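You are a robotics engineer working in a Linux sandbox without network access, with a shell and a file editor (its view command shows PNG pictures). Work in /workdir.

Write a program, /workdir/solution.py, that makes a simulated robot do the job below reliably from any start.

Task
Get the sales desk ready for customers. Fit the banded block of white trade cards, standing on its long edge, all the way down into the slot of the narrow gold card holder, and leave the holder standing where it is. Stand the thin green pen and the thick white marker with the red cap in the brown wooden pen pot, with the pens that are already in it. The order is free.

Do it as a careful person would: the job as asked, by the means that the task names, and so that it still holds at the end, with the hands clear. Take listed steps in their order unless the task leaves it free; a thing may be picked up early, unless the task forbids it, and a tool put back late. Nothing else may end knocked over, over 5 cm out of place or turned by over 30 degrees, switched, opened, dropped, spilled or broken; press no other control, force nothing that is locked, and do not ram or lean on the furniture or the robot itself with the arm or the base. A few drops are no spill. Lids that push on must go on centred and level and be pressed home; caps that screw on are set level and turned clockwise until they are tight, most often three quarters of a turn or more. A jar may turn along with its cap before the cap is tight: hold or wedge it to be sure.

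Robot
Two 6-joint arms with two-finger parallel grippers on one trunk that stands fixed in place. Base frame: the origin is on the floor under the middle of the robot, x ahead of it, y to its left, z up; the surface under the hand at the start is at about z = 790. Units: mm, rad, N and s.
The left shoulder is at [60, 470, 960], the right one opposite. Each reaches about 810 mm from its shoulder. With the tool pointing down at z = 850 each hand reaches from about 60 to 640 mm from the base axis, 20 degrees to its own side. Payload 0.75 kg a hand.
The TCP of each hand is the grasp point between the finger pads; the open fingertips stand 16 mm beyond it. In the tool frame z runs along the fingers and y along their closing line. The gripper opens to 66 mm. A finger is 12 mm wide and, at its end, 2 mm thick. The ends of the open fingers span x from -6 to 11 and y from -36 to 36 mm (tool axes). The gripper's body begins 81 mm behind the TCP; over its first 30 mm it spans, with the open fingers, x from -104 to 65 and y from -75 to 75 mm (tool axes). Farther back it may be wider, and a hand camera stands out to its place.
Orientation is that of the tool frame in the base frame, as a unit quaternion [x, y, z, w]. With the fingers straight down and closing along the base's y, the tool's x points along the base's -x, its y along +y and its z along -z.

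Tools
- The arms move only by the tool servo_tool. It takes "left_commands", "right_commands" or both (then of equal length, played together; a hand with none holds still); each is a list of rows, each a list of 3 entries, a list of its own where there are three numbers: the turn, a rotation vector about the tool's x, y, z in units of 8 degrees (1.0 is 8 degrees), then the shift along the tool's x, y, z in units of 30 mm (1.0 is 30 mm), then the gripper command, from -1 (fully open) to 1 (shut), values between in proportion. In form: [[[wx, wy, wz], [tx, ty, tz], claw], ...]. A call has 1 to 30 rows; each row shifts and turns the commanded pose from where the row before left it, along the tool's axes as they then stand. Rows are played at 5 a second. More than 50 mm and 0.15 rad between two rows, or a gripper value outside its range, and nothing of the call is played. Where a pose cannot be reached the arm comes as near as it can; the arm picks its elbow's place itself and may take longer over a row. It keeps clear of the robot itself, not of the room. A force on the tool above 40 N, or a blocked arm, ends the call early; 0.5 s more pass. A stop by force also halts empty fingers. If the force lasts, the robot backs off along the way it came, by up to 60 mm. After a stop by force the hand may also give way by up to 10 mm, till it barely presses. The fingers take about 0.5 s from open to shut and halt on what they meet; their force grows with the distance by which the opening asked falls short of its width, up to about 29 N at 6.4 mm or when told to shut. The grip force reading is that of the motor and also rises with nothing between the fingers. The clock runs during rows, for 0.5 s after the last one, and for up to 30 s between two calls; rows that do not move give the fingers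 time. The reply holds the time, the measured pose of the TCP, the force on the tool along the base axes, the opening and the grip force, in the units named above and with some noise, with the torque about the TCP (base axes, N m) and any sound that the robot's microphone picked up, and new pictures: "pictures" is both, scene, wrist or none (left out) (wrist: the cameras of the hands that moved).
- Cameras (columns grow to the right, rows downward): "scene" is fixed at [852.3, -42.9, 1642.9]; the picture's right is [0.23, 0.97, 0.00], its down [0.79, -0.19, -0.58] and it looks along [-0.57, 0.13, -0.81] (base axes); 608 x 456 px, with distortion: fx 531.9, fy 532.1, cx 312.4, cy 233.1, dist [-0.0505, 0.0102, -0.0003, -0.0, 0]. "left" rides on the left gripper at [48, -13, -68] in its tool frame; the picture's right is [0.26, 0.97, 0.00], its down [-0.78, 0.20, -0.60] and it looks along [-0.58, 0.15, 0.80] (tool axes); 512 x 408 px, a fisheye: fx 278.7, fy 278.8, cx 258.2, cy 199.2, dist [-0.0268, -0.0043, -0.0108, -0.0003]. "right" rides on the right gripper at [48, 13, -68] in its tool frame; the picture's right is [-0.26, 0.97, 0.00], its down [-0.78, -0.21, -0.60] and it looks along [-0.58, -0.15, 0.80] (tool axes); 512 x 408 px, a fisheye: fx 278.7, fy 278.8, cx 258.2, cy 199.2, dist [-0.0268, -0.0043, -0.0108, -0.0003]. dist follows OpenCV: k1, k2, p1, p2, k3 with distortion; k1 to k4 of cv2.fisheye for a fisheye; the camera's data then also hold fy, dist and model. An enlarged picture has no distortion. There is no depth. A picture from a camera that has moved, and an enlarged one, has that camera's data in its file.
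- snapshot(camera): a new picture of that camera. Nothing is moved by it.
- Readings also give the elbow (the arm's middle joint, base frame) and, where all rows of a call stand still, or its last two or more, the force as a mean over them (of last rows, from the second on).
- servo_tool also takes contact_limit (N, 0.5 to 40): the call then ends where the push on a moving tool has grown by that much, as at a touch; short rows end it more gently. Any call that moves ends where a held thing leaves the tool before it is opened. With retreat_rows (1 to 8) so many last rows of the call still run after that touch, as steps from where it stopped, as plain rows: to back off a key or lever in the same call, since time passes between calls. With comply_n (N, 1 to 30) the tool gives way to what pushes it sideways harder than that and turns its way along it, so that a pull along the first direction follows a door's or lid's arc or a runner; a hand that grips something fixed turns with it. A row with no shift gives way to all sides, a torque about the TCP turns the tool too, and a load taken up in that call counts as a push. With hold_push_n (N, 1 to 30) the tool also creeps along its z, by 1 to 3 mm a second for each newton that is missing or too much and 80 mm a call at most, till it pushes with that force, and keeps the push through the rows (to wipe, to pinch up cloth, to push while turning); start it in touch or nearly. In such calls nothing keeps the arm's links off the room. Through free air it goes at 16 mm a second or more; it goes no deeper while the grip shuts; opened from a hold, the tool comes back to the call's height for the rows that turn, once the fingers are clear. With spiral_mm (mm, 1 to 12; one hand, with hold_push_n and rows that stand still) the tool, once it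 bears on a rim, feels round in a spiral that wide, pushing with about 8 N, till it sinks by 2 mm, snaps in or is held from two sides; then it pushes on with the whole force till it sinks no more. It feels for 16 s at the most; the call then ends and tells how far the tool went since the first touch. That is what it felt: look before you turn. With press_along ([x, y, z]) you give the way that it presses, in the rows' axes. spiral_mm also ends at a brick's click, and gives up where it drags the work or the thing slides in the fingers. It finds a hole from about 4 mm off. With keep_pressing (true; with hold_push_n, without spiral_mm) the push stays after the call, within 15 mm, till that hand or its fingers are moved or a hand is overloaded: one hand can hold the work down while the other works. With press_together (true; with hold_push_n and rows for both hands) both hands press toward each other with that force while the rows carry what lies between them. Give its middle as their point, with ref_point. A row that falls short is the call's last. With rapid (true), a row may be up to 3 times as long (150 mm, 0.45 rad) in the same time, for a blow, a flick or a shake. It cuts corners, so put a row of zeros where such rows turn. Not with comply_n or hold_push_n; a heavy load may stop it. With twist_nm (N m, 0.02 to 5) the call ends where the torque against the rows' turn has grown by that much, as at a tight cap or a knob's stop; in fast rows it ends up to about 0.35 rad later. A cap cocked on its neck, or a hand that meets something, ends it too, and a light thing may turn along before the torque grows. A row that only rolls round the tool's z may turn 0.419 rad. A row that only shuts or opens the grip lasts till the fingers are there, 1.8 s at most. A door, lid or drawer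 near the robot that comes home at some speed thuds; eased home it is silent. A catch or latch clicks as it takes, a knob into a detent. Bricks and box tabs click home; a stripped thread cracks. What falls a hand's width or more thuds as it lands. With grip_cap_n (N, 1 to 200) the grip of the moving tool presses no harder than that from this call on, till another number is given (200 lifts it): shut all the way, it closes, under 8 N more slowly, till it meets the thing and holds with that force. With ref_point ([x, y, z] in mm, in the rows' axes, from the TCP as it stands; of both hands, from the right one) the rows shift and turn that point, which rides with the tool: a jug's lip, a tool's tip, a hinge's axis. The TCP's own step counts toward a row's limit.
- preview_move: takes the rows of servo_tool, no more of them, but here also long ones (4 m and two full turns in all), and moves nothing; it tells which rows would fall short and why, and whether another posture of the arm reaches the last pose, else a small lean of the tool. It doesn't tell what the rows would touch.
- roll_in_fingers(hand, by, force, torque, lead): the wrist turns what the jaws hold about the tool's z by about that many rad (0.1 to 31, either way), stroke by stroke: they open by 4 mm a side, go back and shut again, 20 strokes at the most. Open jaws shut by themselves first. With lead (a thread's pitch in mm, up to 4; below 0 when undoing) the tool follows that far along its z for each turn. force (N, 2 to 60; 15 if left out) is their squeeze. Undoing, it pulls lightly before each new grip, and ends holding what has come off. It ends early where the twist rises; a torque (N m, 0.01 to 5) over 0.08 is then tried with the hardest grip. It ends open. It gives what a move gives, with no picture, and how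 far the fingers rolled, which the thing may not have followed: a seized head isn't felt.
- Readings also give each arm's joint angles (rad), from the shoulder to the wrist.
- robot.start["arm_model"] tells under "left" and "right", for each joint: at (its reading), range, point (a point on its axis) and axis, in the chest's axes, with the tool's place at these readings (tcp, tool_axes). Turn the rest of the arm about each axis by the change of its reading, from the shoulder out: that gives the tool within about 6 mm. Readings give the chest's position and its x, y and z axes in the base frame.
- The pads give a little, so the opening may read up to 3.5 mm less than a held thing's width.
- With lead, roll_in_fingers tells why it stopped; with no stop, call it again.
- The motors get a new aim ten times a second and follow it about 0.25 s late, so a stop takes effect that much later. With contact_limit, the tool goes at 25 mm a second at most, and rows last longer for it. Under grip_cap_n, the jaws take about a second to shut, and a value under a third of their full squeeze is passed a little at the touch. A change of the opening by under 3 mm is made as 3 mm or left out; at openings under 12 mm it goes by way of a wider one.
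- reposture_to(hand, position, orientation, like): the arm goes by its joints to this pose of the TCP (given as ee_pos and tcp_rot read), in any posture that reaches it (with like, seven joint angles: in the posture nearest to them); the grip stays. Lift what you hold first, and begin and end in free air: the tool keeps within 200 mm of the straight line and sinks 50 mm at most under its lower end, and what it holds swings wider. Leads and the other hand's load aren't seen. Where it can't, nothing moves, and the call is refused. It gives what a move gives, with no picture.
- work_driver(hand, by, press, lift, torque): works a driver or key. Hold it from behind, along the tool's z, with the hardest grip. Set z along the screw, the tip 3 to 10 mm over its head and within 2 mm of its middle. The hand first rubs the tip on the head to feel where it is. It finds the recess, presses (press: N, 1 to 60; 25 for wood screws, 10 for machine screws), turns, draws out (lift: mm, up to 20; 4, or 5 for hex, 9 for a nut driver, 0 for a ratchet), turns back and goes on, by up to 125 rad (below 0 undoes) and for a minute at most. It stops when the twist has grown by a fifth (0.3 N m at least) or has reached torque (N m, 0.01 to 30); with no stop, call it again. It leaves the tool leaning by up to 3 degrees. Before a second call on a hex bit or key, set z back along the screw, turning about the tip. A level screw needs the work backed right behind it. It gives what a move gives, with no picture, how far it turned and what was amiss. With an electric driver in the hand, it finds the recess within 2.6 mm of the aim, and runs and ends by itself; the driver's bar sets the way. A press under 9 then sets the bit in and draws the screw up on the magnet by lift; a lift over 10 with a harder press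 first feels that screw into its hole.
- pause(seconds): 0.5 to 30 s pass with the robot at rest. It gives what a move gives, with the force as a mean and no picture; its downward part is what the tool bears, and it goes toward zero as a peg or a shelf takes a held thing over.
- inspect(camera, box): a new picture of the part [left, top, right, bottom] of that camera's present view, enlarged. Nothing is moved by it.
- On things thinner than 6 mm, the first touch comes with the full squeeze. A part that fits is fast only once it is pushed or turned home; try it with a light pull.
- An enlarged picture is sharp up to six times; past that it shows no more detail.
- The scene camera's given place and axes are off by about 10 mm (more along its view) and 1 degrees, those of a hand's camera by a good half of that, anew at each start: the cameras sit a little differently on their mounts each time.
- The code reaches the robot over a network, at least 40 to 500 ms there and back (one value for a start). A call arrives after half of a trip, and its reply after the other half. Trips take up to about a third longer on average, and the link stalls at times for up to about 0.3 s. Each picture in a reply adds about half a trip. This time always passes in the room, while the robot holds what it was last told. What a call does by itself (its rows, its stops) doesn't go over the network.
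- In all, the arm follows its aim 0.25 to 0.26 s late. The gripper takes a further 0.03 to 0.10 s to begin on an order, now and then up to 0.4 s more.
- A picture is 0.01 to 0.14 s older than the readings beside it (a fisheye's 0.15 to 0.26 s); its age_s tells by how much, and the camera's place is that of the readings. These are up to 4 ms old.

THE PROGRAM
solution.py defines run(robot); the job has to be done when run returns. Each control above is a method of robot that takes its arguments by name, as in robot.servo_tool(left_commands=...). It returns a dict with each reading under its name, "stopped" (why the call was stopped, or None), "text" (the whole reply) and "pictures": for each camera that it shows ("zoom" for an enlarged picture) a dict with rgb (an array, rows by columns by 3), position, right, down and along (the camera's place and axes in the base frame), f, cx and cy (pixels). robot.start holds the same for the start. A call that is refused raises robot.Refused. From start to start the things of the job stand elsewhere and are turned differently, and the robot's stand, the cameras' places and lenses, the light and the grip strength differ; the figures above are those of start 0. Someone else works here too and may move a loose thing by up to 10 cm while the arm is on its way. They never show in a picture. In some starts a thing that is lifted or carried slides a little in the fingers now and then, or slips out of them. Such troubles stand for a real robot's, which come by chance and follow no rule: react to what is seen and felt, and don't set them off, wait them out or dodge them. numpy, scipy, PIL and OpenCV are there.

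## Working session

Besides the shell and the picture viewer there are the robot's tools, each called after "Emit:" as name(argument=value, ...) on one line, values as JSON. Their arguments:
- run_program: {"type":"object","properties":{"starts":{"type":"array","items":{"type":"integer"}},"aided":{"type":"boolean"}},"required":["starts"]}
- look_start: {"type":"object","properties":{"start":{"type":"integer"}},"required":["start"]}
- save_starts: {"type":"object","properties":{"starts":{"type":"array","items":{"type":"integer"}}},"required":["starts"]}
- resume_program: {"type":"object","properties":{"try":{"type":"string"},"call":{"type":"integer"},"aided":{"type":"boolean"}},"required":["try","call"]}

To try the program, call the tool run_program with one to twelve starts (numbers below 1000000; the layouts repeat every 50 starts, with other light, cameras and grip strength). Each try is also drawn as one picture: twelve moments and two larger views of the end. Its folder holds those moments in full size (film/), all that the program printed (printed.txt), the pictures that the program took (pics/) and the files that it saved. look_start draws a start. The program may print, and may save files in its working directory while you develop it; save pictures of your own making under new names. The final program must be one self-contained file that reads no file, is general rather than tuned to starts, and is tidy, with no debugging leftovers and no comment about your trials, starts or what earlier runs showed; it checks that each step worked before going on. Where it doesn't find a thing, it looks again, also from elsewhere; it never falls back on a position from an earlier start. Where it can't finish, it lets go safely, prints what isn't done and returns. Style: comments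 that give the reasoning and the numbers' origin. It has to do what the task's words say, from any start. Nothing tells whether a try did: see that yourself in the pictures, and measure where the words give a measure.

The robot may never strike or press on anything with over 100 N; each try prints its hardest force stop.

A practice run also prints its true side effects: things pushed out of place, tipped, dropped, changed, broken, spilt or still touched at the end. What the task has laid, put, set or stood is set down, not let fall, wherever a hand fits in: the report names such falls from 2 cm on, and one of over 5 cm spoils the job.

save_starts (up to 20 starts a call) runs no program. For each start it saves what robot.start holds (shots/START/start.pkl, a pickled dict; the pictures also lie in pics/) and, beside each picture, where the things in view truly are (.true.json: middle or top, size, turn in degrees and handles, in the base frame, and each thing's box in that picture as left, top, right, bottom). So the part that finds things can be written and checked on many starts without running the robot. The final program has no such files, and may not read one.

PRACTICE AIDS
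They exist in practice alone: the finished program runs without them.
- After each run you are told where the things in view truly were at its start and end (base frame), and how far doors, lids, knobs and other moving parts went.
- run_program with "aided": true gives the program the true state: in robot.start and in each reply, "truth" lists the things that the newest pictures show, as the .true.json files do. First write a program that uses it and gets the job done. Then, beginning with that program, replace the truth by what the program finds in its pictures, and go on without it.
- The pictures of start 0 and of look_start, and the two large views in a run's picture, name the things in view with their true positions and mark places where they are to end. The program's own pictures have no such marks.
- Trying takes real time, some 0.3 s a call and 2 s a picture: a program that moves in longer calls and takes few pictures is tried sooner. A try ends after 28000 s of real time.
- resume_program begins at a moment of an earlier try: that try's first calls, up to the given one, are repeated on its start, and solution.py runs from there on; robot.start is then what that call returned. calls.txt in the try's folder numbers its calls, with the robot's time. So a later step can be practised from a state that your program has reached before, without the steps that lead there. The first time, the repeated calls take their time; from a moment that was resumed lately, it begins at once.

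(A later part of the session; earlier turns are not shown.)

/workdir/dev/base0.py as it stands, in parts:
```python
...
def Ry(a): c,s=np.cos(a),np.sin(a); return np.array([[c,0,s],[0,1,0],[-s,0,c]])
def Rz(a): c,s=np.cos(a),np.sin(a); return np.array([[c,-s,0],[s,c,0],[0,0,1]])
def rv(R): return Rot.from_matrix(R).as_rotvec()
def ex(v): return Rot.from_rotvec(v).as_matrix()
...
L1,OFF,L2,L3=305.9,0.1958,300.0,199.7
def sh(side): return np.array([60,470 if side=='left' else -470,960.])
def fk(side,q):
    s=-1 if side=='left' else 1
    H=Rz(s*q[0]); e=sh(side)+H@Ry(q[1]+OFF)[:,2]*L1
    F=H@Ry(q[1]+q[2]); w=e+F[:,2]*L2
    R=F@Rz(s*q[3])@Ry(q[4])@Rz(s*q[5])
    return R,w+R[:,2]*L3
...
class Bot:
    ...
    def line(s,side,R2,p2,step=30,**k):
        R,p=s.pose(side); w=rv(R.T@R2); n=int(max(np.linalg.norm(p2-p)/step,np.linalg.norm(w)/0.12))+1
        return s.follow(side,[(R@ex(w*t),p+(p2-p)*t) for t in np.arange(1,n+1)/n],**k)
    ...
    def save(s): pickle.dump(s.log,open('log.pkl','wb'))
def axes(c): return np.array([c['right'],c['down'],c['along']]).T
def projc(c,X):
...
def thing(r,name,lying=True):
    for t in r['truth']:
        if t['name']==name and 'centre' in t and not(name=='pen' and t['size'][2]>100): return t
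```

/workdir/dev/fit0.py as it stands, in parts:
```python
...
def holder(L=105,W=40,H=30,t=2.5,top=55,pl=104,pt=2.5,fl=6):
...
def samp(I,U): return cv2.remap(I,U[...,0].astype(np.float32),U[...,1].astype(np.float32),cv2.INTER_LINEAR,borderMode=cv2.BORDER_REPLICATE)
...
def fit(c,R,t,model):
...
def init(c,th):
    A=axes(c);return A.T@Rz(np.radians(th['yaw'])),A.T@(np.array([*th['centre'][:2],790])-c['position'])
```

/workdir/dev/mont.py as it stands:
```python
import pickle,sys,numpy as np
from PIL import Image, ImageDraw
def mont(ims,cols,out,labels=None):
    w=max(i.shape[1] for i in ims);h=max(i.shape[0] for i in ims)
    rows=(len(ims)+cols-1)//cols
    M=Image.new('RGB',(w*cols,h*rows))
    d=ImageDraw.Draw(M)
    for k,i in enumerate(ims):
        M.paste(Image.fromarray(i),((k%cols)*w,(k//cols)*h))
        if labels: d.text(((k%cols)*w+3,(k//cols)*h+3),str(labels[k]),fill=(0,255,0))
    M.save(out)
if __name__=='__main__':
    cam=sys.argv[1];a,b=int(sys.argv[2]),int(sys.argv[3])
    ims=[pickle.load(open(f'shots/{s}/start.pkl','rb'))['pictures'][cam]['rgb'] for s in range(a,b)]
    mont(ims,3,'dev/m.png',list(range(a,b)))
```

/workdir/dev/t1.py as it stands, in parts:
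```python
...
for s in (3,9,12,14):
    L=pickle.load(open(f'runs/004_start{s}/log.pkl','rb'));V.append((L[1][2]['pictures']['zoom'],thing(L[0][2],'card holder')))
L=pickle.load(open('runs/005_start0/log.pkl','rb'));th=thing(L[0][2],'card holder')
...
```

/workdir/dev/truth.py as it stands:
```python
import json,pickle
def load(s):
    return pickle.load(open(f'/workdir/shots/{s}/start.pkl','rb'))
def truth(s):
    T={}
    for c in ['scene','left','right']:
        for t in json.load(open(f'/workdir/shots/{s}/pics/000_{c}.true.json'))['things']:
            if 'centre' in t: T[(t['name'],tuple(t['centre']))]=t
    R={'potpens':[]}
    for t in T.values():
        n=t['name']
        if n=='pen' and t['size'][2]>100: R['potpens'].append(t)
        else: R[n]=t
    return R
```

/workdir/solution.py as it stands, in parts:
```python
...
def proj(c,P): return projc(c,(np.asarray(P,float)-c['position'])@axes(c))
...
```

```bash
cd /workdir; cat > dev/t2.py <<'E'
from fit0 import *
np.set_printoptions(precision=1,suppress=True,linewidth=200)
L=pickle.load(open('runs/005_start0/log.pkl','rb'));th=thing(L[0][2],'card holder')
m=holder(105,40,30,2.2,54,104,2.6)
Rh=Rz(np.radians(th['yaw']));ph=np.array([*th['centre'][:2],790])
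D=[]
for n,k,r in L:
    if n!='inspect': continue
    c=r['pictures']['zoom'];side=k['camera'];s=r['state']
    R,t,i,u,nn,res=fit(c,*init(c,th),m)
    q=np.mean(abs(res)<1)
    if q<.75: continue
    A=Rh@R.T;o=ph-A@t
    Rt=Rot.from_quat(s[side+'_tcp_rot']).as_matrix();pt=np.array(s[side+'_ee_pos']);qq=np.delete(s[side+'_joint angles'],2)
    dR=A@axes(c).T
    tcp=o+dR@(pt-c['position'])
    Rf,pf=fk(side,qq)
    D.append((side,qq,Rt,pt,c,i,u,nn,s[side+'_ft_force']))
    print(side[0],np.degrees(qq).round().astype(int),'rot',np.degrees(rv(dR)),'tool',np.degrees(Rt.T@rv(dR)),'tcp',tcp-pt,'fk',pf-pt,len(i),round(q,2))
pickle.dump(D,open('dev/D0.pkl','wb'))
E
timeout 500 python3 dev/t2.py
```

```text
l [ 37  39  39  -2  99 -90] rot [-0.6  2.2 -0.3] tool [ 1.4 -1.8  0.3] tcp [-8.7 -2.2  1.3] fk [0.5 0.3 0.6] 260 0.88
l [ 48  22  92  14  43 132] rot [-0.4  2.3  0.4] tool [-2.   0.2 -1.4] tcp [ 3.4 11.9 -4.5] fk [ 0.1 -0.2  0.4] 187 0.89
l [ 53  20  85 -12  76 -53] rot [0.2 4.  0.7] tool [ 3.9 -1.1 -0.1] tcp [-1.1 -1.7 -1. ] fk [-0.2 -0.3  0.6] 212 0.99
l [ 59  27  78 -16  61 167] rot [-5.2 -0.2 -0. ] tool [-0.7  4.9 -1.7] tcp [-12.2  24.7  12. ] fk [ 0.3  0.1 -0.5] 202 0.78
l [37 27 75 27 79 58] rot [1.4 0.7 0.2] tool [-1.4 -0.1 -0.8] tcp [ 4.2 -2.8  0.5] fk [-0.   0.1  0.5] 230 0.75
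l [ 32  11 100  20  55 -83] rot [-0.5  2.5  0.2] tool [ 2.  -1.  -1.2] tcp [-2.1 -9.1  5.3] fk [-0.5 -0.1 -0.5] 230 0.85
l [  56   24   60  -20   78 -170] rot [0.5 4.9 0.7] tool [-3.  -3.9 -0.7] tcp [ 7.3 13.4 -8.5] fk [-0.2 -0.5  0.5] 203 0.93
l [ 47  34  42  13 105  85] rot [-0.6  4.1 -0.8] tool [-2.   3.8  0.3] tcp [15.1  9.6  0.7] fk [-0.   0.1 -0. ] 238 0.9
l [ 52  33  71   3  62 151] rot [0.3 2.9 0.3] tool [-2.6 -0.8 -0.9] tcp [ 2.2 12.5 -1.8] fk [-0.3 -0.2 -0.1] 189 0.76
l [ 64  46  32 -28 119 -61] rot [-0.3  6.4  0.7] tool [ 5.2 -3.   2.3] tcp [7.8 3.  0.1] fk [-0.3 -0.  -0.3] 221 0.82
l [ 60  22  93 -21  57 -25] rot [0.4 2.9 1.5] tool [ 3.   0.6 -1.2] tcp [ 1.5 -1.2 -2.5] fk [ 0.4 -0.2  1. ] 241 0.86
l [ 53   6 110 -12  39 -43] rot [0.4 3.  1.2] tool [ 2.8  0.4 -1.7] tcp [ 1.7 -2.6 -0.2] fk [-0.3  0.1 -0.5] 260 0.84
l [ 52  27  83   0  65 -27] rot [-0.4  4.   0.5] tool [ 3.9  0.4 -0.9] tcp [ 3.2 -4.3  2.5] fk [0.5 0.2 0.2] 237 0.91
l [ 40  43  53  24  85 153] rot [-2.8 -0.5 -0.7] tool [-1.   2.3  1.6] tcp [-5.1 14.3  6.9] fk [0.1 0.3 0.3] 184 0.8
l [ 47  29  64   3  92 -14] rot [-0.5  3.8  0. ] tool [3.6 1.5 0.2] tcp [ 5.7 -4.1  1.3] fk [-0.4 -0.2  0.4] 232 0.91
l [ 37   8 102  15  59 -53] rot [-0.3  3.3  0.1] tool [ 3.2  0.  -1.1] tcp [ 2.9 -8.5  5.4] fk [-0.1  0.1  0.2] 243 0.88
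l [ 64  38  58 -18  97 -17] rot [0.7 3.6 1. ] tool [3.6 1.3 0.4] tcp [ 2.8 -2.3 -2.6] fk [ 0.2 -0.2  0.1] 205 0.84
l [ 47  16  83   0  78 -46] rot [-0.2  4.1 -0. ] tool [ 4.1 -0.4 -0.2] tcp [ 2.4 -5.   2.2] fk [-0.5  0.2  0.1] 241 0.93
l [ 38  16  71   9  87 -44] rot [-0.4  3.6 -0.6] tool [ 3.6  0.1 -0. ] tcp [ 3.9 -7.6  3.8] fk [-0.4  0.   0.3] 230 0.97
l [ 52  27  76  -5  71 -29] rot [-0.1  4.1  0.5] tool [ 4.1  0.5 -0.6] tcp [ 4.  -3.9  1.1] fk [ 0.2 -0.   0.3] 232 0.9
l [ 68  21  86 -19  69 112] rot [0.1 3.2 1.3] tool [-2.4  2.3 -1.1] tcp [11.9 14.5  1.7] fk [-0.1  0.1 -0.4] 195 0.9
l [ 41  20  81   6  73 -27] rot [-0.4  3.4  0.1] tool [ 3.3  1.  -0.6] tcp [ 4.8 -6.8  2. ] fk [-0.7 -0.2 -0.4] 222 0.99
l [45 40 55 19 95 39] rot [-0.6  1.9 -0.4] tool [0.7 1.9 0.4] tcp [ 7.   0.8 -0.5] fk [-0.1  0.1  0.2] 183 0.91
l [ 70  45  51 -29 102 -28] rot [-0.1  3.5  1.1] tool [ 3.6 -0.4  0.6] tcp [ 1.6  2.6 -4.6] fk [ 0.1  0.3 -0.1] 256 0.82
l [  66   10  105  -34   40 -159] rot [0.5 2.5 2.1] tool [-1.  -2.3 -2.2] tcp [ 7.4 18.2 -6.8] fk [ 0.2 -0.  -0.3] 220 0.85
l [ 45  32  70  11  89 -37] rot [-0.8  3.4  0.1] tool [ 3.5 -0.2  0.1] tcp [ 1.  -5.6  4.9] fk [ 0.4 -0.3  0.3] 157 0.94
l [ 47  28  61  12  90 127] rot [-0.5  3.4 -0.3] tool [-3.3  1.  -0.2] tcp [ 5.2 12.9  0. ] fk [-0.2 -0.   0.5] 210 0.89
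r [ 59  41  58   3  58 149] rot [ 1.4 -3.   0.6] tool [-2.6  1.6 -1.3] tcp [ 1.1 -2.8 -3.2] fk [-0.3 -0.1 -0.7] 158 0.79
r [ 51  30  59   9  64 104] rot [ 0.7 -1.3  0.6] tool [-1.3  0.1 -1. ] tcp [ 3.9 -1.3  1.1] fk [ 0.1 -0.  -0.1] 224 0.8
r [ 73  51  43 -32  71  92] rot [ 0.3 -0.7  1. ] tool [-1.  -0.4 -0.8] tcp [0.  5.3 2.7] fk [-0.1  0.2  0.4] 260 0.81
r [57 52 34 16 91 67] rot [ 0.1 -0.9  0.5] tool [-0.1 -0.8 -0.6] tcp [ 2.1  5.7 -1.2] fk [0.  0.3 0.4] 222 0.84
r [ 67  42  54 -36  68 -66] rot [-0.2  0.1  1.3] tool [ 0.4 -0.5 -1.1] tcp [-1.9 -2.  -2.4] fk [ 0.6 -0.6 -0.7] 182 0.76
r [63 42 40 12 75 75] rot [ 0.3 -1.   0.5] tool [-0.4 -0.6 -0.9] tcp [2.1 4.4 1. ] fk [ 0.3 -0.   0.1] 260 0.89
r [53 38 66 25 67 12] rot [-0.  -1.   0.6] tool [ 0.5 -0.5 -0.9] tcp [-1.9  4.   0.8] fk [ 0.  -0.2 -0.2] 252 0.75
r [49 43 54 34 61 73] rot [-0.1 -0.1  0.4] tool [ 0.2  0.1 -0.4] tcp [6.5 2.8 0.1] fk [0.1 0.2 0.1] 231 0.79
```

```bash
cd /workdir; cat > dev/t3.py <<'E'
from fit0 import *
np.set_printoptions(precision=2,suppress=True,linewidth=200)
D=pickle.load(open('dev/D0.pkl','rb'))
m=holder(105,40,30,2.2,54,104,2.6)
Pw=m[0]@Rz(np.pi).T+[404,76,790]
def jac(side,q):
    R,p=fk(side,q);J=np.zeros((6,6))
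    for k in range(6):
        R2,p2=fk(side,q+np.eye(6)[k]*1e-5);J[:3,k]=(p2-p)/1e-5;J[3:,k]=rv(R2@R.T)/1e-5
    return J
def grav(side,q):
    def U(q):
        s=-1 if side=='left' else 1
        H=Rz(s*q[0]); e=H@Ry(q[1]+OFF)[:,2]*L1;F=H@Ry(q[1]+q[2]); w=e+F[:,2]*L2;R,p=fk(side,q);p=p-sh(side)
        return 0.8*e[2]*.7+0.9*(e[2]+w[2])/2+0.9*(w+(p-w)*.45-R[:,0]*15)[2]
    return np.array([-(U(q+np.eye(6)[k]*1e-5)-U(q))/1e-5 for k in range(6)])*9.81e-3
for side in('left','right'):
  V=[d for d in D if d[0]==side]
  JJ=[jac(side,d[1]) for d in V];GG=[grav(side,d[1]) for d in V];FF=[J[:3].T@np.array(d[8])/1000 for J,d in zip(JJ,V)]
  for mode in('off','off+grav','off+grav+base','all'):
    def cam(x,k):
        _,q,Rt,pt,c,i,u,n,F=V[k]
        dq=x[:6]*.01+(x[12:18]*.01*GG[k] if 'grav' in mode or mode=='all' else 0)+(x[24:30]*.01*FF[k] if mode=='all' else 0)
        R0,p0=fk(side,q);R1,p1=fk(side,q+dq);dR=R1@R0.T
        A=dR@axes(c)@ex(x[6:9]*.01);o=pt+p1-p0+dR@(c['position']-pt+Rt@x[9:12])
        if 'base' in mode or mode=='all':
            B=ex(x[18:21]*.01);A=B@A;o=B@(o-sh(side))+sh(side)+x[21:24]
        return A,o
    def res(x,split=False):
        out=[]
        for k,(_,q,Rt,pt,c,i,u,n,F) in enumerate(V):
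            A,o=cam(x,k);X=(Pw[i]-o)@A
            out.append(((projc(c,X)-u)*n).sum(1)*X[:,2]/c['f'])
        if split: return out
        return np.r_[np.concatenate([o[::4] for o in out]),x*.15]
    s=least_squares(res,np.zeros(30),loss='soft_l1');x=s.x
    print(side,mode,'rms mm',np.array([np.sqrt(np.mean(o**2)) for o in res(x,True)]).round(1))
    print('   off',np.degrees(x[:6]*.01),'mount',np.degrees(x[6:9]*.01),x[9:12],'grav',np.degrees(x[12:18]*.01),'\n   base',np.degrees(x[18:21]*.01),x[21:24],np.degrees(x[24:30]*.01))
E
timeout 550 python3 dev/t3.py
```

```text
left off rms mm [0.5 0.5 0.4 3.5 0.8 0.4 0.4 0.4 0.7 0.7 0.6 0.6 0.7 1.9 0.4 0.6 0.6 0.4 0.4 0.6 0.7 0.4 0.4 0.7 0.8 0.4 0.5]
   off [-1.19 -0.27 -0.26  2.19  1.72 -1.82] mount [ 0.08  0.6  -0.82] [-10.19  -1.87   3.85] grav [0. 0. 0. 0. 0. 0.] 
   base [0. 0. 0.] [0. 0. 0.] [0. 0. 0. 0. 0. 0.]
left off+grav rms mm [0.4 0.4 0.4 3.5 0.8 0.3 0.4 0.4 0.7 0.7 0.6 0.7 0.6 1.7 0.4 0.5 0.5 0.4 0.4 0.5 0.6 0.4 0.3 0.7 0.6 0.4 0.5]
   off [-1.2   0.17  0.1   2.2   1.87 -1.16] mount [ 0.09  0.17 -0.25] [-10.12  -1.3    4.3 ] grav [-0.   -0.05 -0.13  0.01  0.21  5.36] 
   base [0. 0. 0.] [0. 0. 0.] [0. 0. 0. 0. 0. 0.]
left off+grav+base rms mm [0.5 0.4 0.2 3.5 0.8 0.4 0.3 0.3 0.5 0.6 0.5 0.5 0.6 1.3 0.4 0.4 0.5 0.3 0.4 0.4 0.5 0.3 0.3 0.7 0.4 0.3 0.5]
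   off [ 0.12 -2.73  0.92  2.21  2.07 -0.68] mount [ 0.11  0.01 -0.04] [-9.56 -1.48  1.68] grav [-0.    0.05 -0.15 -0.33 -0.44  5.33] 
   base [1.06 1.79 0.81] [ 8.69 -0.24  1.2 ] [0. 0. 0. 0. 0. 0.]
left all rms mm [0.5 0.4 0.2 3.5 0.7 0.4 0.3 0.3 0.5 0.5 0.5 0.5 0.5 1.3 0.4 0.4 0.5 0.3 0.4 0.4 0.5 0.3 0.3 0.7 0.4 0.3 0.5]
   off [ 0.15 -2.69  0.7   2.22  2.06 -0.86] mount [ 0.09  0.15 -0.2 ] [-9.49 -1.7   1.53] grav [-0.    0.04 -0.11 -0.46 -0.48  5.27] 
   base [1.12 1.83 0.8 ] [8.81 0.07 1.22] [-0.    0.01 -0.01  0.05  0.01  0.  ]
right off rms mm [0.7 0.6 0.6 0.4 0.6 0.4 0.6 0.4]
   off [ 0.18  0.01  0.3  -0.55 -0.61  0.21] mount [-0.05  0.66 -0.56] [-0.53  3.84 -0.65] grav [0. 0. 0. 0. 0. 0.] 
   base [0. 0. 0.] [0. 0. 0.] [0. 0. 0. 0. 0. 0.]
right off+grav rms mm [0.7 0.6 0.6 0.4 0.6 0.4 0.6 0.4]
   off [ 0.17 -0.99  0.43 -0.53 -0.8   0.12] mount [-0.08  0.64 -0.46] [-0.53  3.72  0.5 ] grav [-0.    0.07  0.04  0.16  0.29 -1.57] 
   base [0. 0. 0.] [0. 0. 0.] [0. 0. 0. 0. 0. 0.]
right off+grav+base rms mm [0.7 0.5 0.6 0.4 0.5 0.4 0.6 0.4]
   off [-0.11 -0.77  0.6  -0.55 -0.83  0.22] mount [-0.03  0.59 -0.69] [-0.73  4.12  0.56] grav [-0.    0.02 -0.09 -0.03  0.45  0.01] 
   base [-0.33  0.3   0.24] [-1.32 -1.36 -0.85] [0. 0. 0. 0. 0. 0.]
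right all rms mm [0.7 0.5 0.5 0.4 0.5 0.4 0.6 0.4]
   off [-0.12 -1.1   0.16 -0.59 -0.91  0.11] mount [ 0.04  0.51 -0.63] [-1.08  4.28  0.52] grav [-0.    0.01  0.02 -0.1   0.52 -0.97] 
   base [-0.68  0.5   0.18] [-2.36 -0.92 -0.82] [-0.01  0.01 -0.01 -0.12  0.01  0.  ]
```

```bash
cd /workdir
cat > dev/t4.py <<'E'
from fit0 import *
from truth import *
from mont import mont
np.set_printoptions(precision=2,suppress=True,linewidth=200)
ims=[]
for s in range(30):
  for cam in ('scene','right'):
    c=load(s)['pictures'][cam];T=truth(s);I=c['rgb'].astype(np.float32)
    g=np.mgrid[380:560:6,-350:150:6].reshape(2,-1).T;u=proj(c,np.c_[g,np.full(len(g),790)]);h,w=I.shape[:2]
    u=u[(u[:,0]>0)&(u[:,0]<w-1)&(u[:,1]>0)&(u[:,1]<h-1)];v=samp(I,u[None])[0];v=v[v.min(1)>90];tab=np.median(v,0)
    if cam=='scene': print(s,tab,end=' ')
    elif len(v): print(tab)
    if cam=='scene' and s in(0,1,2,6,7,10,11,12,18,21,26,28) or cam=='right' and s in (0,1,2,6,7,10):
        N=np.log((cv2.GaussianBlur(I,(0,0),.7)+8)/(tab+8));u=proj(c,T['banded trade cards']['centre']).astype(int);x,y=np.clip(u[0]-60,0,w-120),np.clip(u[1]-50,0,h-100)
        cut=lambda A:cv2.resize(A[y:y+100,x:x+120],None,fx=2,fy=2,interpolation=cv2.INTER_NEAREST)
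        F=np.clip(128+(N[...,0]-N[...,1])*800,0,255).astype(np.uint8)
        ims+=[cut(c['rgb']),cut(np.dstack([F]*3))]
mont(ims,6,'dev/m.png')
E
timeout 300 python3 dev/t4.py
```

```text
0 [188.45 192.72 181.35] [191.69 193.33 175.66]
1 [163.33 185.93 186.49] [212.75 242.11 247.94]
2 [158.49 171.88 170.64] [204.92 222.67 219.54]
3 [149.03 165.34 166.68] [156.18 173.98 177.06]
4 [182.   197.   184.89] [175.18 192.71 181.94]
5 [167.41 186.81 181.82] [156.18 173.75 173.18]
6 [149.97 180.05 189.14] [194.54 217.   218.62]
7 [175.54 185.82 183.32] [172.97 197.14 198.  ]
8 [165.1  193.82 191.89] [150.79 172.97 172.36]
9 [159.75 171.83 162.64] [199.03 218.6  212.  ]
10 [168.56 186.86 171.07] [161.52 177.22 164.69]
11 [141.25 163.05 160.09] [160.94 178.31 171.15]
12 [161.4  159.37 147.19] [130.2  138.03 130.75]
13 [161.8  171.66 164.71] [183.88 191.09 182.42]
14 [181.44 197.47 185.84] [214.   226.84 209.55]
15 [182.92 196.66 188.71] [185.87 200.89 193.16]
16 [143.99 154.49 149.06] [196.12 208.44 198.8 ]
17 [155.02 170.94 171.38] [178.55 205.07 208.33]
18 [189.6  204.84 190.47] [206.22 225.89 213.33]
19 [174.94 188.86 183.12] [173.77 189.   183.66]
20 [153.25 169.   165.97] [201.21 216.68 208.47]
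21 [171.37 192.11 184.82] [184.39 203.28 198.31]
22 [160.31 176.06 171.38] [201.93 221.28 210.02]
23 [182.15 191.34 181.01] [179.89 202.59 197.76]
24 [135.25 146.36 146.19] [150.76 165.55 164.38]
25 [147.44 164.4  158.21] [167.81 175.62 163.08]
26 [194.02 201.52 182.45] [167.54 183.05 169.79]
27 [151.7  166.34 166.22] [174.82 188.77 186.48]
28 [162.76 160.43 144.99] [208.38 218.06 205.81]
29 [143.09 158.13 153.49] [140.93 143.19 130.95]
```

View /workdir/dev/m.png

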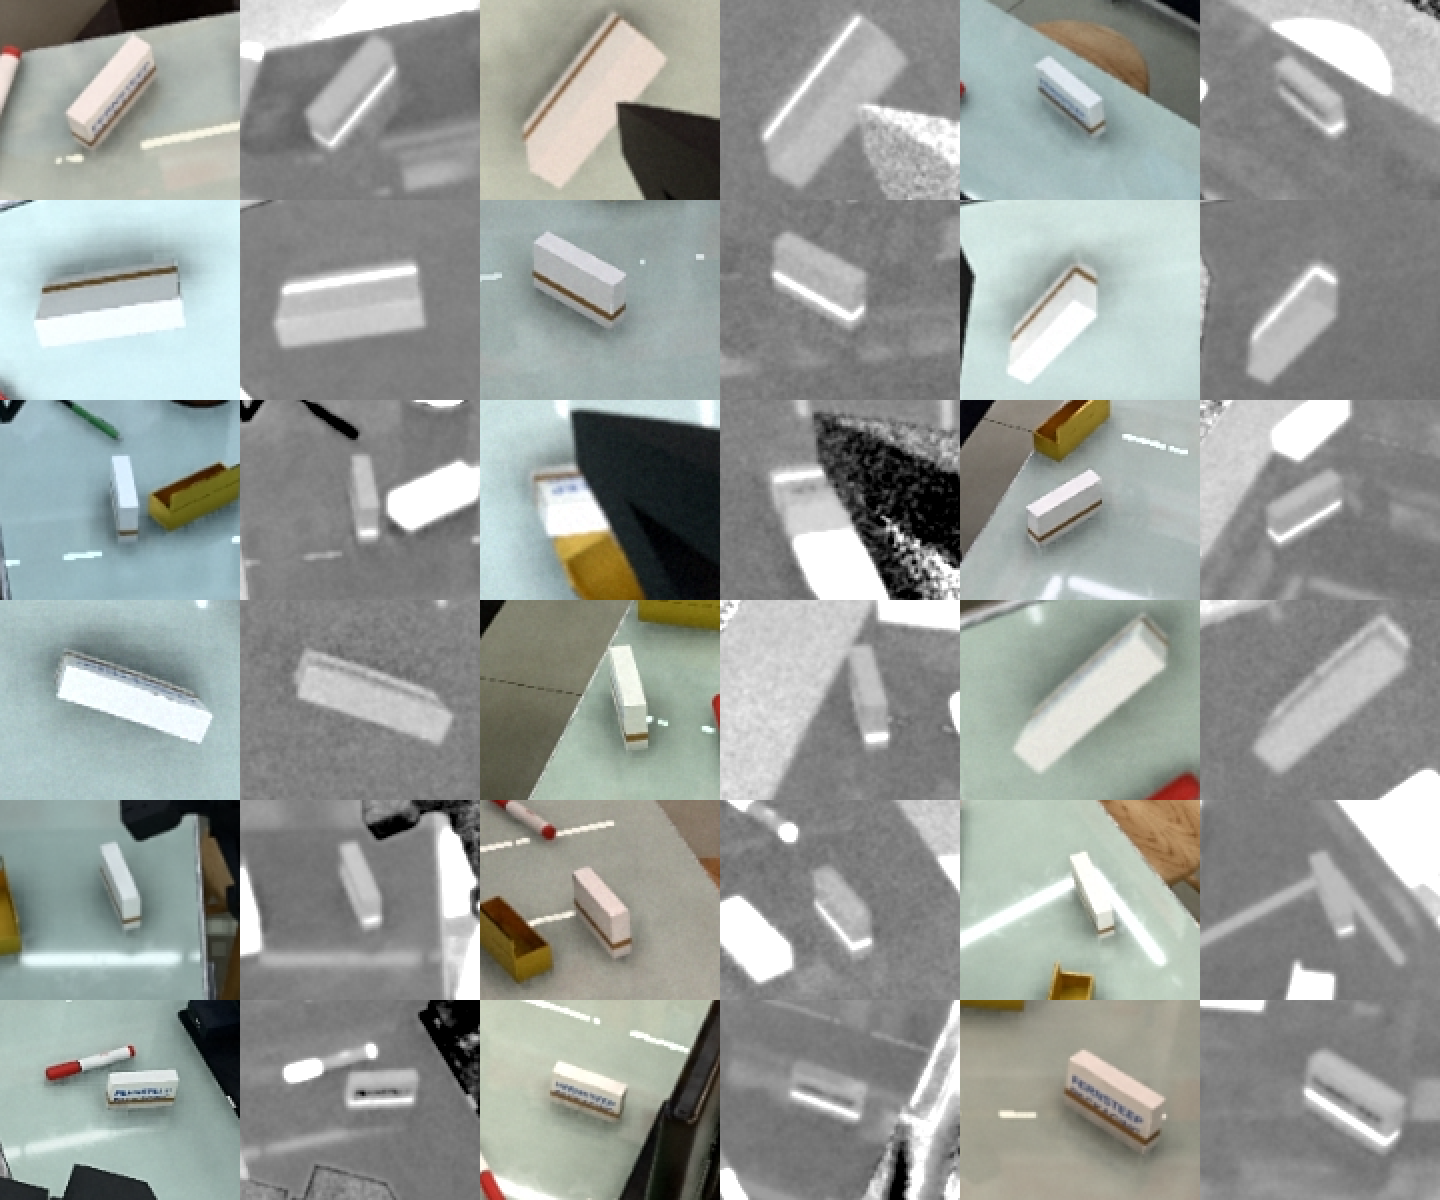

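```bash
cd /workdir; cat > dev/t5.py <<'E'
from fit0 import *
from mont import mont
np.set_printoptions(precision=2,suppress=True,linewidth=200)
m=holder(105,40,30,2.2,54,104,2.6)
ims=[]
def grid(im,k,x0,y0):
    for x in range(int(np.ceil(x0/10))*10,int(x0+im.shape[1]/k),10):
        X=int((x-x0)*k);cv2.line(im,(X,0),(X,12),(0,0,255),1);cv2.putText(im,str(x),(X-10,24),0,.35,(0,0,255))
    for y in range(int(np.ceil(y0/5))*5,int(y0+im.shape[0]/k),5):
        Y=int((y-y0)*k);cv2.line(im,(0,Y),(12,Y),(0,0,255),1);cv2.putText(im,str(y),(14,Y+4),0,.35,(0,0,255))
    return im
for s in (3,9,14):
    L=pickle.load(open(f'runs/004_start{s}/log.pkl','rb'));st=L[0][2];c=L[1][2]['pictures']['zoom'];th=thing(st,'card holder')
    R0,t0=init(c,th);R,t,*_=fit(c,R0,t0,m)
    # rotate camera so that the holder lines up
    w=np.cross(t0/np.linalg.norm(t0),t/np.linalg.norm(t));A=axes(c)@ex(w).T
    for k,n in((3,'pen'),(4,'marker pen')):
        c=L[k][2]['pictures']['zoom'];th=thing(st,n);a=Rz(np.radians(th['yaw']))[:,0];C=np.array(th['centre']);v=np.cross(a,C-c['position']);v/=np.linalg.norm(v)
        y,x=np.mgrid[-18:18:.2,-85:85:.2];P=C+x[...,None]*a+y[...,None]*v
        ims.append(grid(samp(c['rgb'],projc(c,(P-c['position'])@A)),5,-85,-18))
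    c=L[2][2]['pictures']['zoom'];th=thing(st,'banded trade cards');B=Rz(np.radians(th['yaw']));C=np.array([*th['centre'][:2],790]);sg=np.sign((c['position']-C)@B[:,1]);print(s,'face',sg)
    z,x=np.mgrid[-8:62:.2,-85:85:.2];P=C+x[...,None]*B[:,0]+sg*10*B[:,1]+z[...,None]*[0,0,1.]
    if s!=3: ims.append(grid(samp(c['rgb'],projc(c,(P-c['position'])@A)),5,-85,-8))
A=[i for i in ims if i.shape[0]<200];B=[i for i in ims if i.shape[0]>200]
from PIL import Image
Image.fromarray(np.vstack([np.hstack(A[0:2]),np.hstack(A[2:4]),np.hstack(A[4:6]),np.hstack(B)])).save('dev/m.png')
E
timeout 300 python3 dev/t5.py
```

```text
3 face 1.0
9 face -1.0
14 face 1.0
```

View /workdir/dev/m.png

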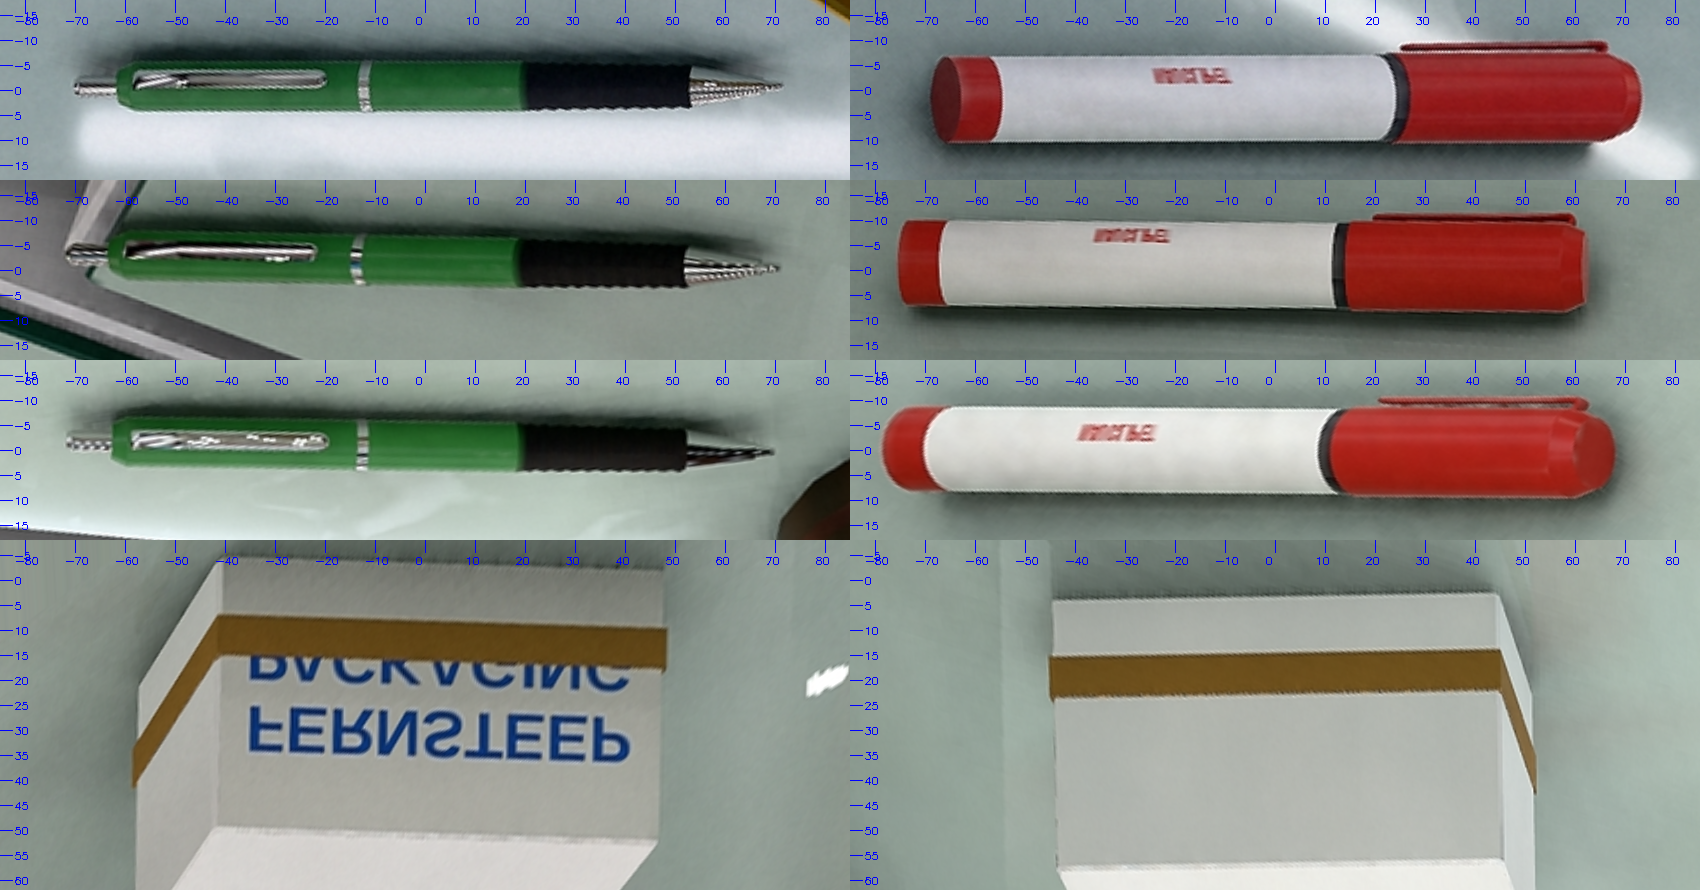

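```bash
cd /workdir; cat > dev/t6.py <<'E'
from fit0 import *
from mont import mont
L=pickle.load(open('runs/005_start0/log.pkl','rb'))
ims=[]
for side in('left','right'):
    y,x=np.mgrid[-.45:.25:1/900,-.55:.65:1/900];X=np.dstack([x,y,np.ones_like(x)]);acc=[]
    for n,k,r in L:
        if n=='inspect' and k['camera']==side:
            c=r['pictures']['zoom'];u=projc(c,X);h,w=c['rgb'].shape[:2];ok=(u[...,0]>0)&(u[...,0]<w-1)&(u[...,1]>0)&(u[...,1]<h-1)
            v=samp(c['rgb'],u).astype(np.float32);v[~ok]=np.nan;acc.append(v)
    im=np.nan_to_num(np.nanmedian(acc,0),nan=128);im=(255*(im/255)**.6).astype(np.uint8)
    for g in range(0,1080,100): cv2.line(im,(g,0),(g,10),(255,0,0));cv2.putText(im,str(g),(g,22),0,.4,(255,0,0))
    for g in range(0,630,100): cv2.line(im,(0,g),(10,g),(255,0,0));cv2.putText(im,str(g),(12,g),0,.4,(255,0,0))
    ims.append(im)
mont(ims,1,'dev/m.png')
E
timeout 300 python3 dev/t6.py 2>&1 | tail -2
```

```text
(no output)
```

View /workdir/dev/m.png

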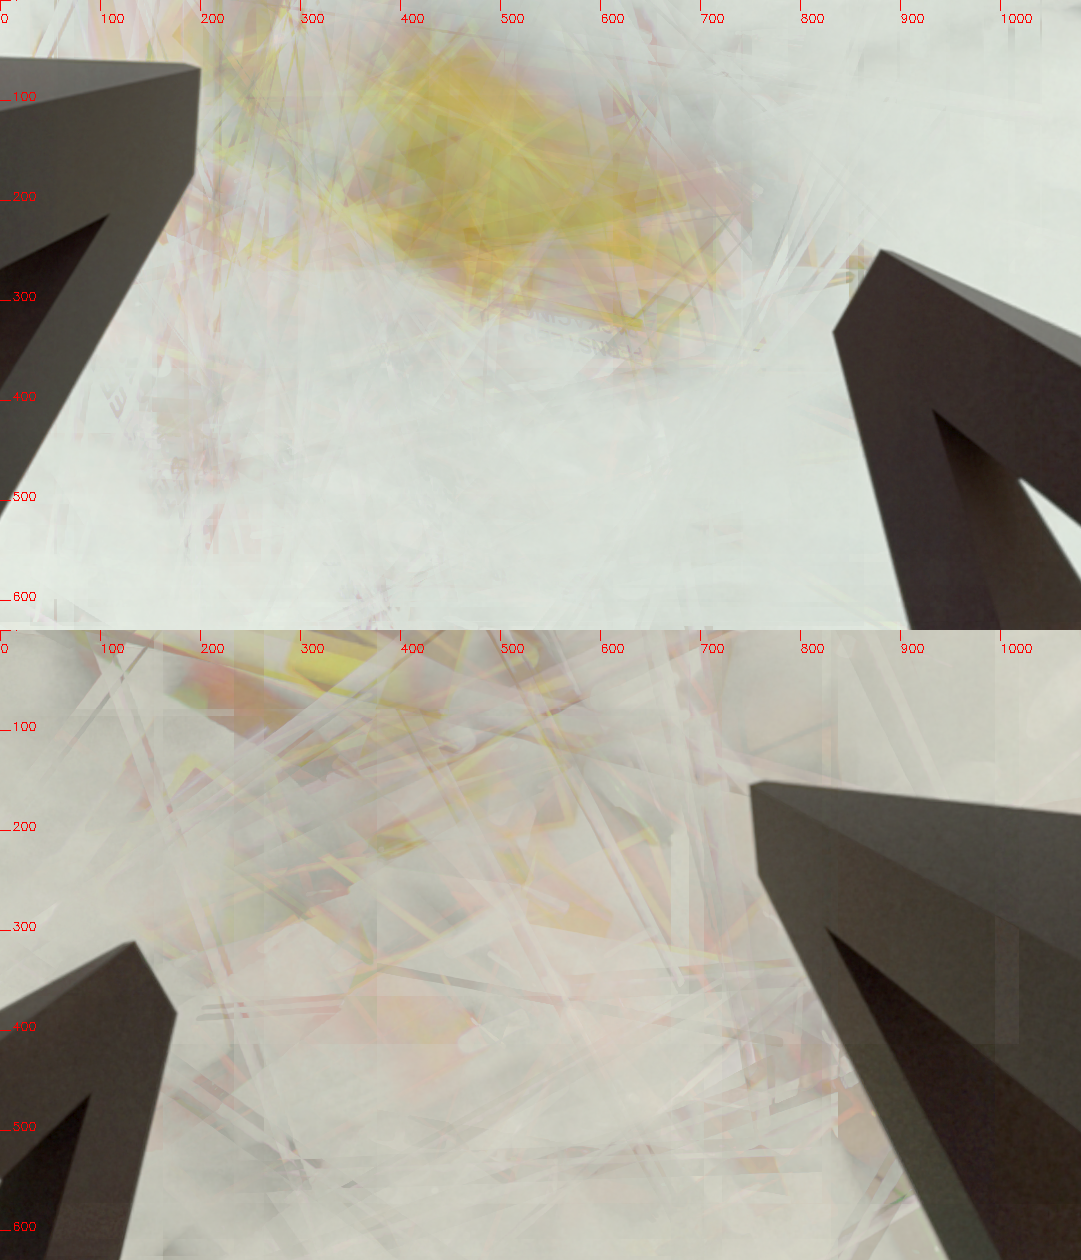

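```bash
cd /workdir; cat > dev/t7.py <<'E'
from fit0 import *
from truth import load
np.set_printoptions(precision=2,suppress=True,linewidth=200)
st=load(0);M={}
for side in('left','right'):
    R=Rot.from_quat(st[side+'_tcp_rot']).as_matrix();c=st['pictures'][side];M[side]=(R.T@axes(c),R.T@(c['position']-st[side+'_ee_pos']));print(M[side][1])
for s in (1,2,3):
    st=load(s);side='left';R=Rot.from_quat(st[side+'_tcp_rot']).as_matrix();c=st['pictures'][side];print(R.T@(c['position']-st[side+'_ee_pos']),(R.T@axes(c))[:,2])
obs={'left':[(-1,(200,68),(194,174),(0,516),(0,110),(0,57),(186,64)),(1,(881,250),(833,332),(910,629),(1079,366),(1079,337),None)],
 'right':[(1,(750,155),(758,245),(945,629),(1079,330),(1079,184),(765,150)),(-1,(134,311),(177,383),(120,629),None,(0,380),None)]}
BA={'left':([0.09,0.15,-.25],[-10,-1.5,3]),'right':([-.05,.63,-.55],[-.55,3.85,0])}
def res(x):
    x0,x1,t,s0,s1,so,sx,hy=x[12:20];r=[]
    for k,side in enumerate(obs):
        A=M[side][0]@ex(np.radians(x[6*k:6*k+3]));o=M[side][1]+x[6*k+3:6*k+6]
        def pr(P): X=(np.array(P)-o)@A;return (X[:2]/X[2]+[.55,.45])*900
        def ln(P,d,u):
            if u is None: return
            a=pr(P);b=pr(np.array(P)+20*np.array(d));e=(b-a)/np.linalg.norm(b-a);v=np.array(u)-a;r.append(e[0]*v[1]-e[1]*v[0])
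        for sg,a,b,e0,e1,eo,oc in obs[side]:
            r+=list(pr([x1,sg*hy,16])-a)+list(pr([x0,sg*hy,16])-b)
            ln([x0,sg*hy,16],[s0,0,-1],e0);ln([x1,sg*hy,16],[s1,0,-1],e1);ln([x1,sg*(hy+t),16],[sx,sg*so,-1],eo)
            if oc: r+=list(pr([x1,sg*(hy+t),16])-oc)
        r+=list((x[6*k:6*k+3]-BA[side][0])/.4)+list((x[6*k+3:6*k+6]-BA[side][1])/[.6,.6,2.5])
    r.append((sx-s1)*50)
    return np.array(r)
s=least_squares(res,np.r_[np.zeros(12),-6,6,2,0,.3,.3,.3,33]);print(s.x[:6],s.x[6:12],'\nx0,x1,t,s0,s1,so,sx,hy',s.x[12:].round(3).tolist(),'\n',s.fun)
E
timeout 300 python3 dev/t7.py
```

```text
[ 46.84 -12.76 -67.03]
[ 47.75  13.25 -68.03]
[ 47.41 -11.86 -67.12] [-0.58  0.15  0.8 ]
[ 46.51 -13.02 -67.26] [-0.58  0.15  0.8 ]
[ 47.51 -11.56 -66.92] [-0.58  0.15  0.8 ]
[-0.2  -1.44 -1.07 -8.89  0.59 -3.27] [ 0.72  1.87  0.9  -1.66  1.43 -7.37] 
x0,x1,t,s0,s1,so,sx,hy [-5.185, 5.516, 1.378, -0.179, 0.243, 0.252, 0.253, 35.288] 
 [-0.1   0.07 -0.72 -1.71  1.65  0.1  -0.65 -0.83  0.12 -0.68  0.46 -1.16  1.89  1.14  1.18 -0.62 -0.73 -3.98 -2.04  1.84  3.48 -2.51  1.08 -1.19  1.32 -1.57 -1.21 -0.42 -0.09 -0.8   0.47  1.2  -0.26
  0.38  1.61 -1.45  0.11  1.93  3.11  3.63 -1.84 -4.03 -2.95  0.46]
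```

```bash
cd /workdir; sed -i 's/x0,x1,t,s0,s1,so,sx,hy=x\[12:20\]/x0,x1,t,s0,s1,so,sx,hy,si=x[12:21]/; s/\[s0,0,-1\]/[s0,sg*si,-1]/; s/\[s1,0,-1\]/[s1,sg*si,-1]/; s/.3,.3,.3,33\]/.3,.3,.3,33,0.1]/' dev/t7.py; timeout 300 python3 dev/t7.py | tail -4; python3 - <<'E'
import sys;sys.path.insert(0,'dev')
from fit0 import *
np.set_printoptions(precision=2,suppress=True,linewidth=200)
L=pickle.load(open('runs/005_start0/log.pkl','rb'))
for n,k,r in L[:40]:
    if n=='inspect':
        side=k['camera'];s=r['state'];c=r['pictures']['zoom'];R=Rot.from_quat(s[side+'_tcp_rot']).as_matrix();print(R.T@(c['position']-s[side+'_ee_pos']),(R.T@axes(c))[:,2],[x for x in r if x not in('pictures','state')])
E
```

```text
[-0.01 -0.05 -0.58 -9.15 -1.19  1.76] [ 0.14  0.35  0.49 -1.4   3.77 -1.46] 
x0,x1,t,s0,s1,so,sx,hy [-1.986, 8.05, 1.412, -0.323, 0.209, 0.398, 0.213, 33.331, 0.076] 
 [ 1.17  0.44 -0.68 -0.69  0.47  0.32 -0.39 -1.1   0.09  0.2   0.19 -0.13  0.92 -0.93  1.98 -0.65 -0.24 -0.51 -0.83  1.41  0.52 -0.5  -0.49 -0.07  0.8  -0.35  1.61 -0.66 -0.13 -0.97  1.27  0.33 -0.63
 -0.12 -0.04 -0.31 -0.62  0.48 -0.71  2.6  -1.41 -0.13 -0.58  0.21]
[ 47.97 -11.46 -67.12] [-0.58  0.15  0.8 ] ['stopped', 'text', '2.19 times; it has an f, cx and cy of its own', 'truth']
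[ 47.18 -13.31 -67.03] [-0.58  0.15  0.8 ] ['stopped', 'text', '1.36 times; it has an f, cx and cy of its own', 'truth']
[ 47.51 -13.47 -67.23] [-0.58  0.15  0.8 ] ['stopped', 'text', '1.49 times; it has an f, cx and cy of its own', 'truth']
[ 47.22 -11.66 -67.  ] [-0.58  0.15  0.8 ] ['stopped', 'text', '1.74 times; it has an f, cx and cy of its own', 'truth']
[ 47.98 -13.35 -66.76] [-0.58  0.15  0.8 ] ['stopped', 'text', '1.58 times; it has an f, cx and cy of its own', 'truth']
[ 46.66 -12.93 -67.52] [-0.58  0.15  0.8 ] ['stopped', 'text', '1.65 times; it has an f, cx and cy of its own', 'truth']
[ 47.63 -12.29 -67.07] [-0.58  0.15  0.8 ] ['stopped', 'text', '1.80 times; it has an f, cx and cy of its own', 'truth']
[ 48.05 -12.48 -66.92] [-0.58  0.15  0.8 ] ['stopped', 'text', '2.41 times; it has an f, cx and cy of its own', 'truth']
```

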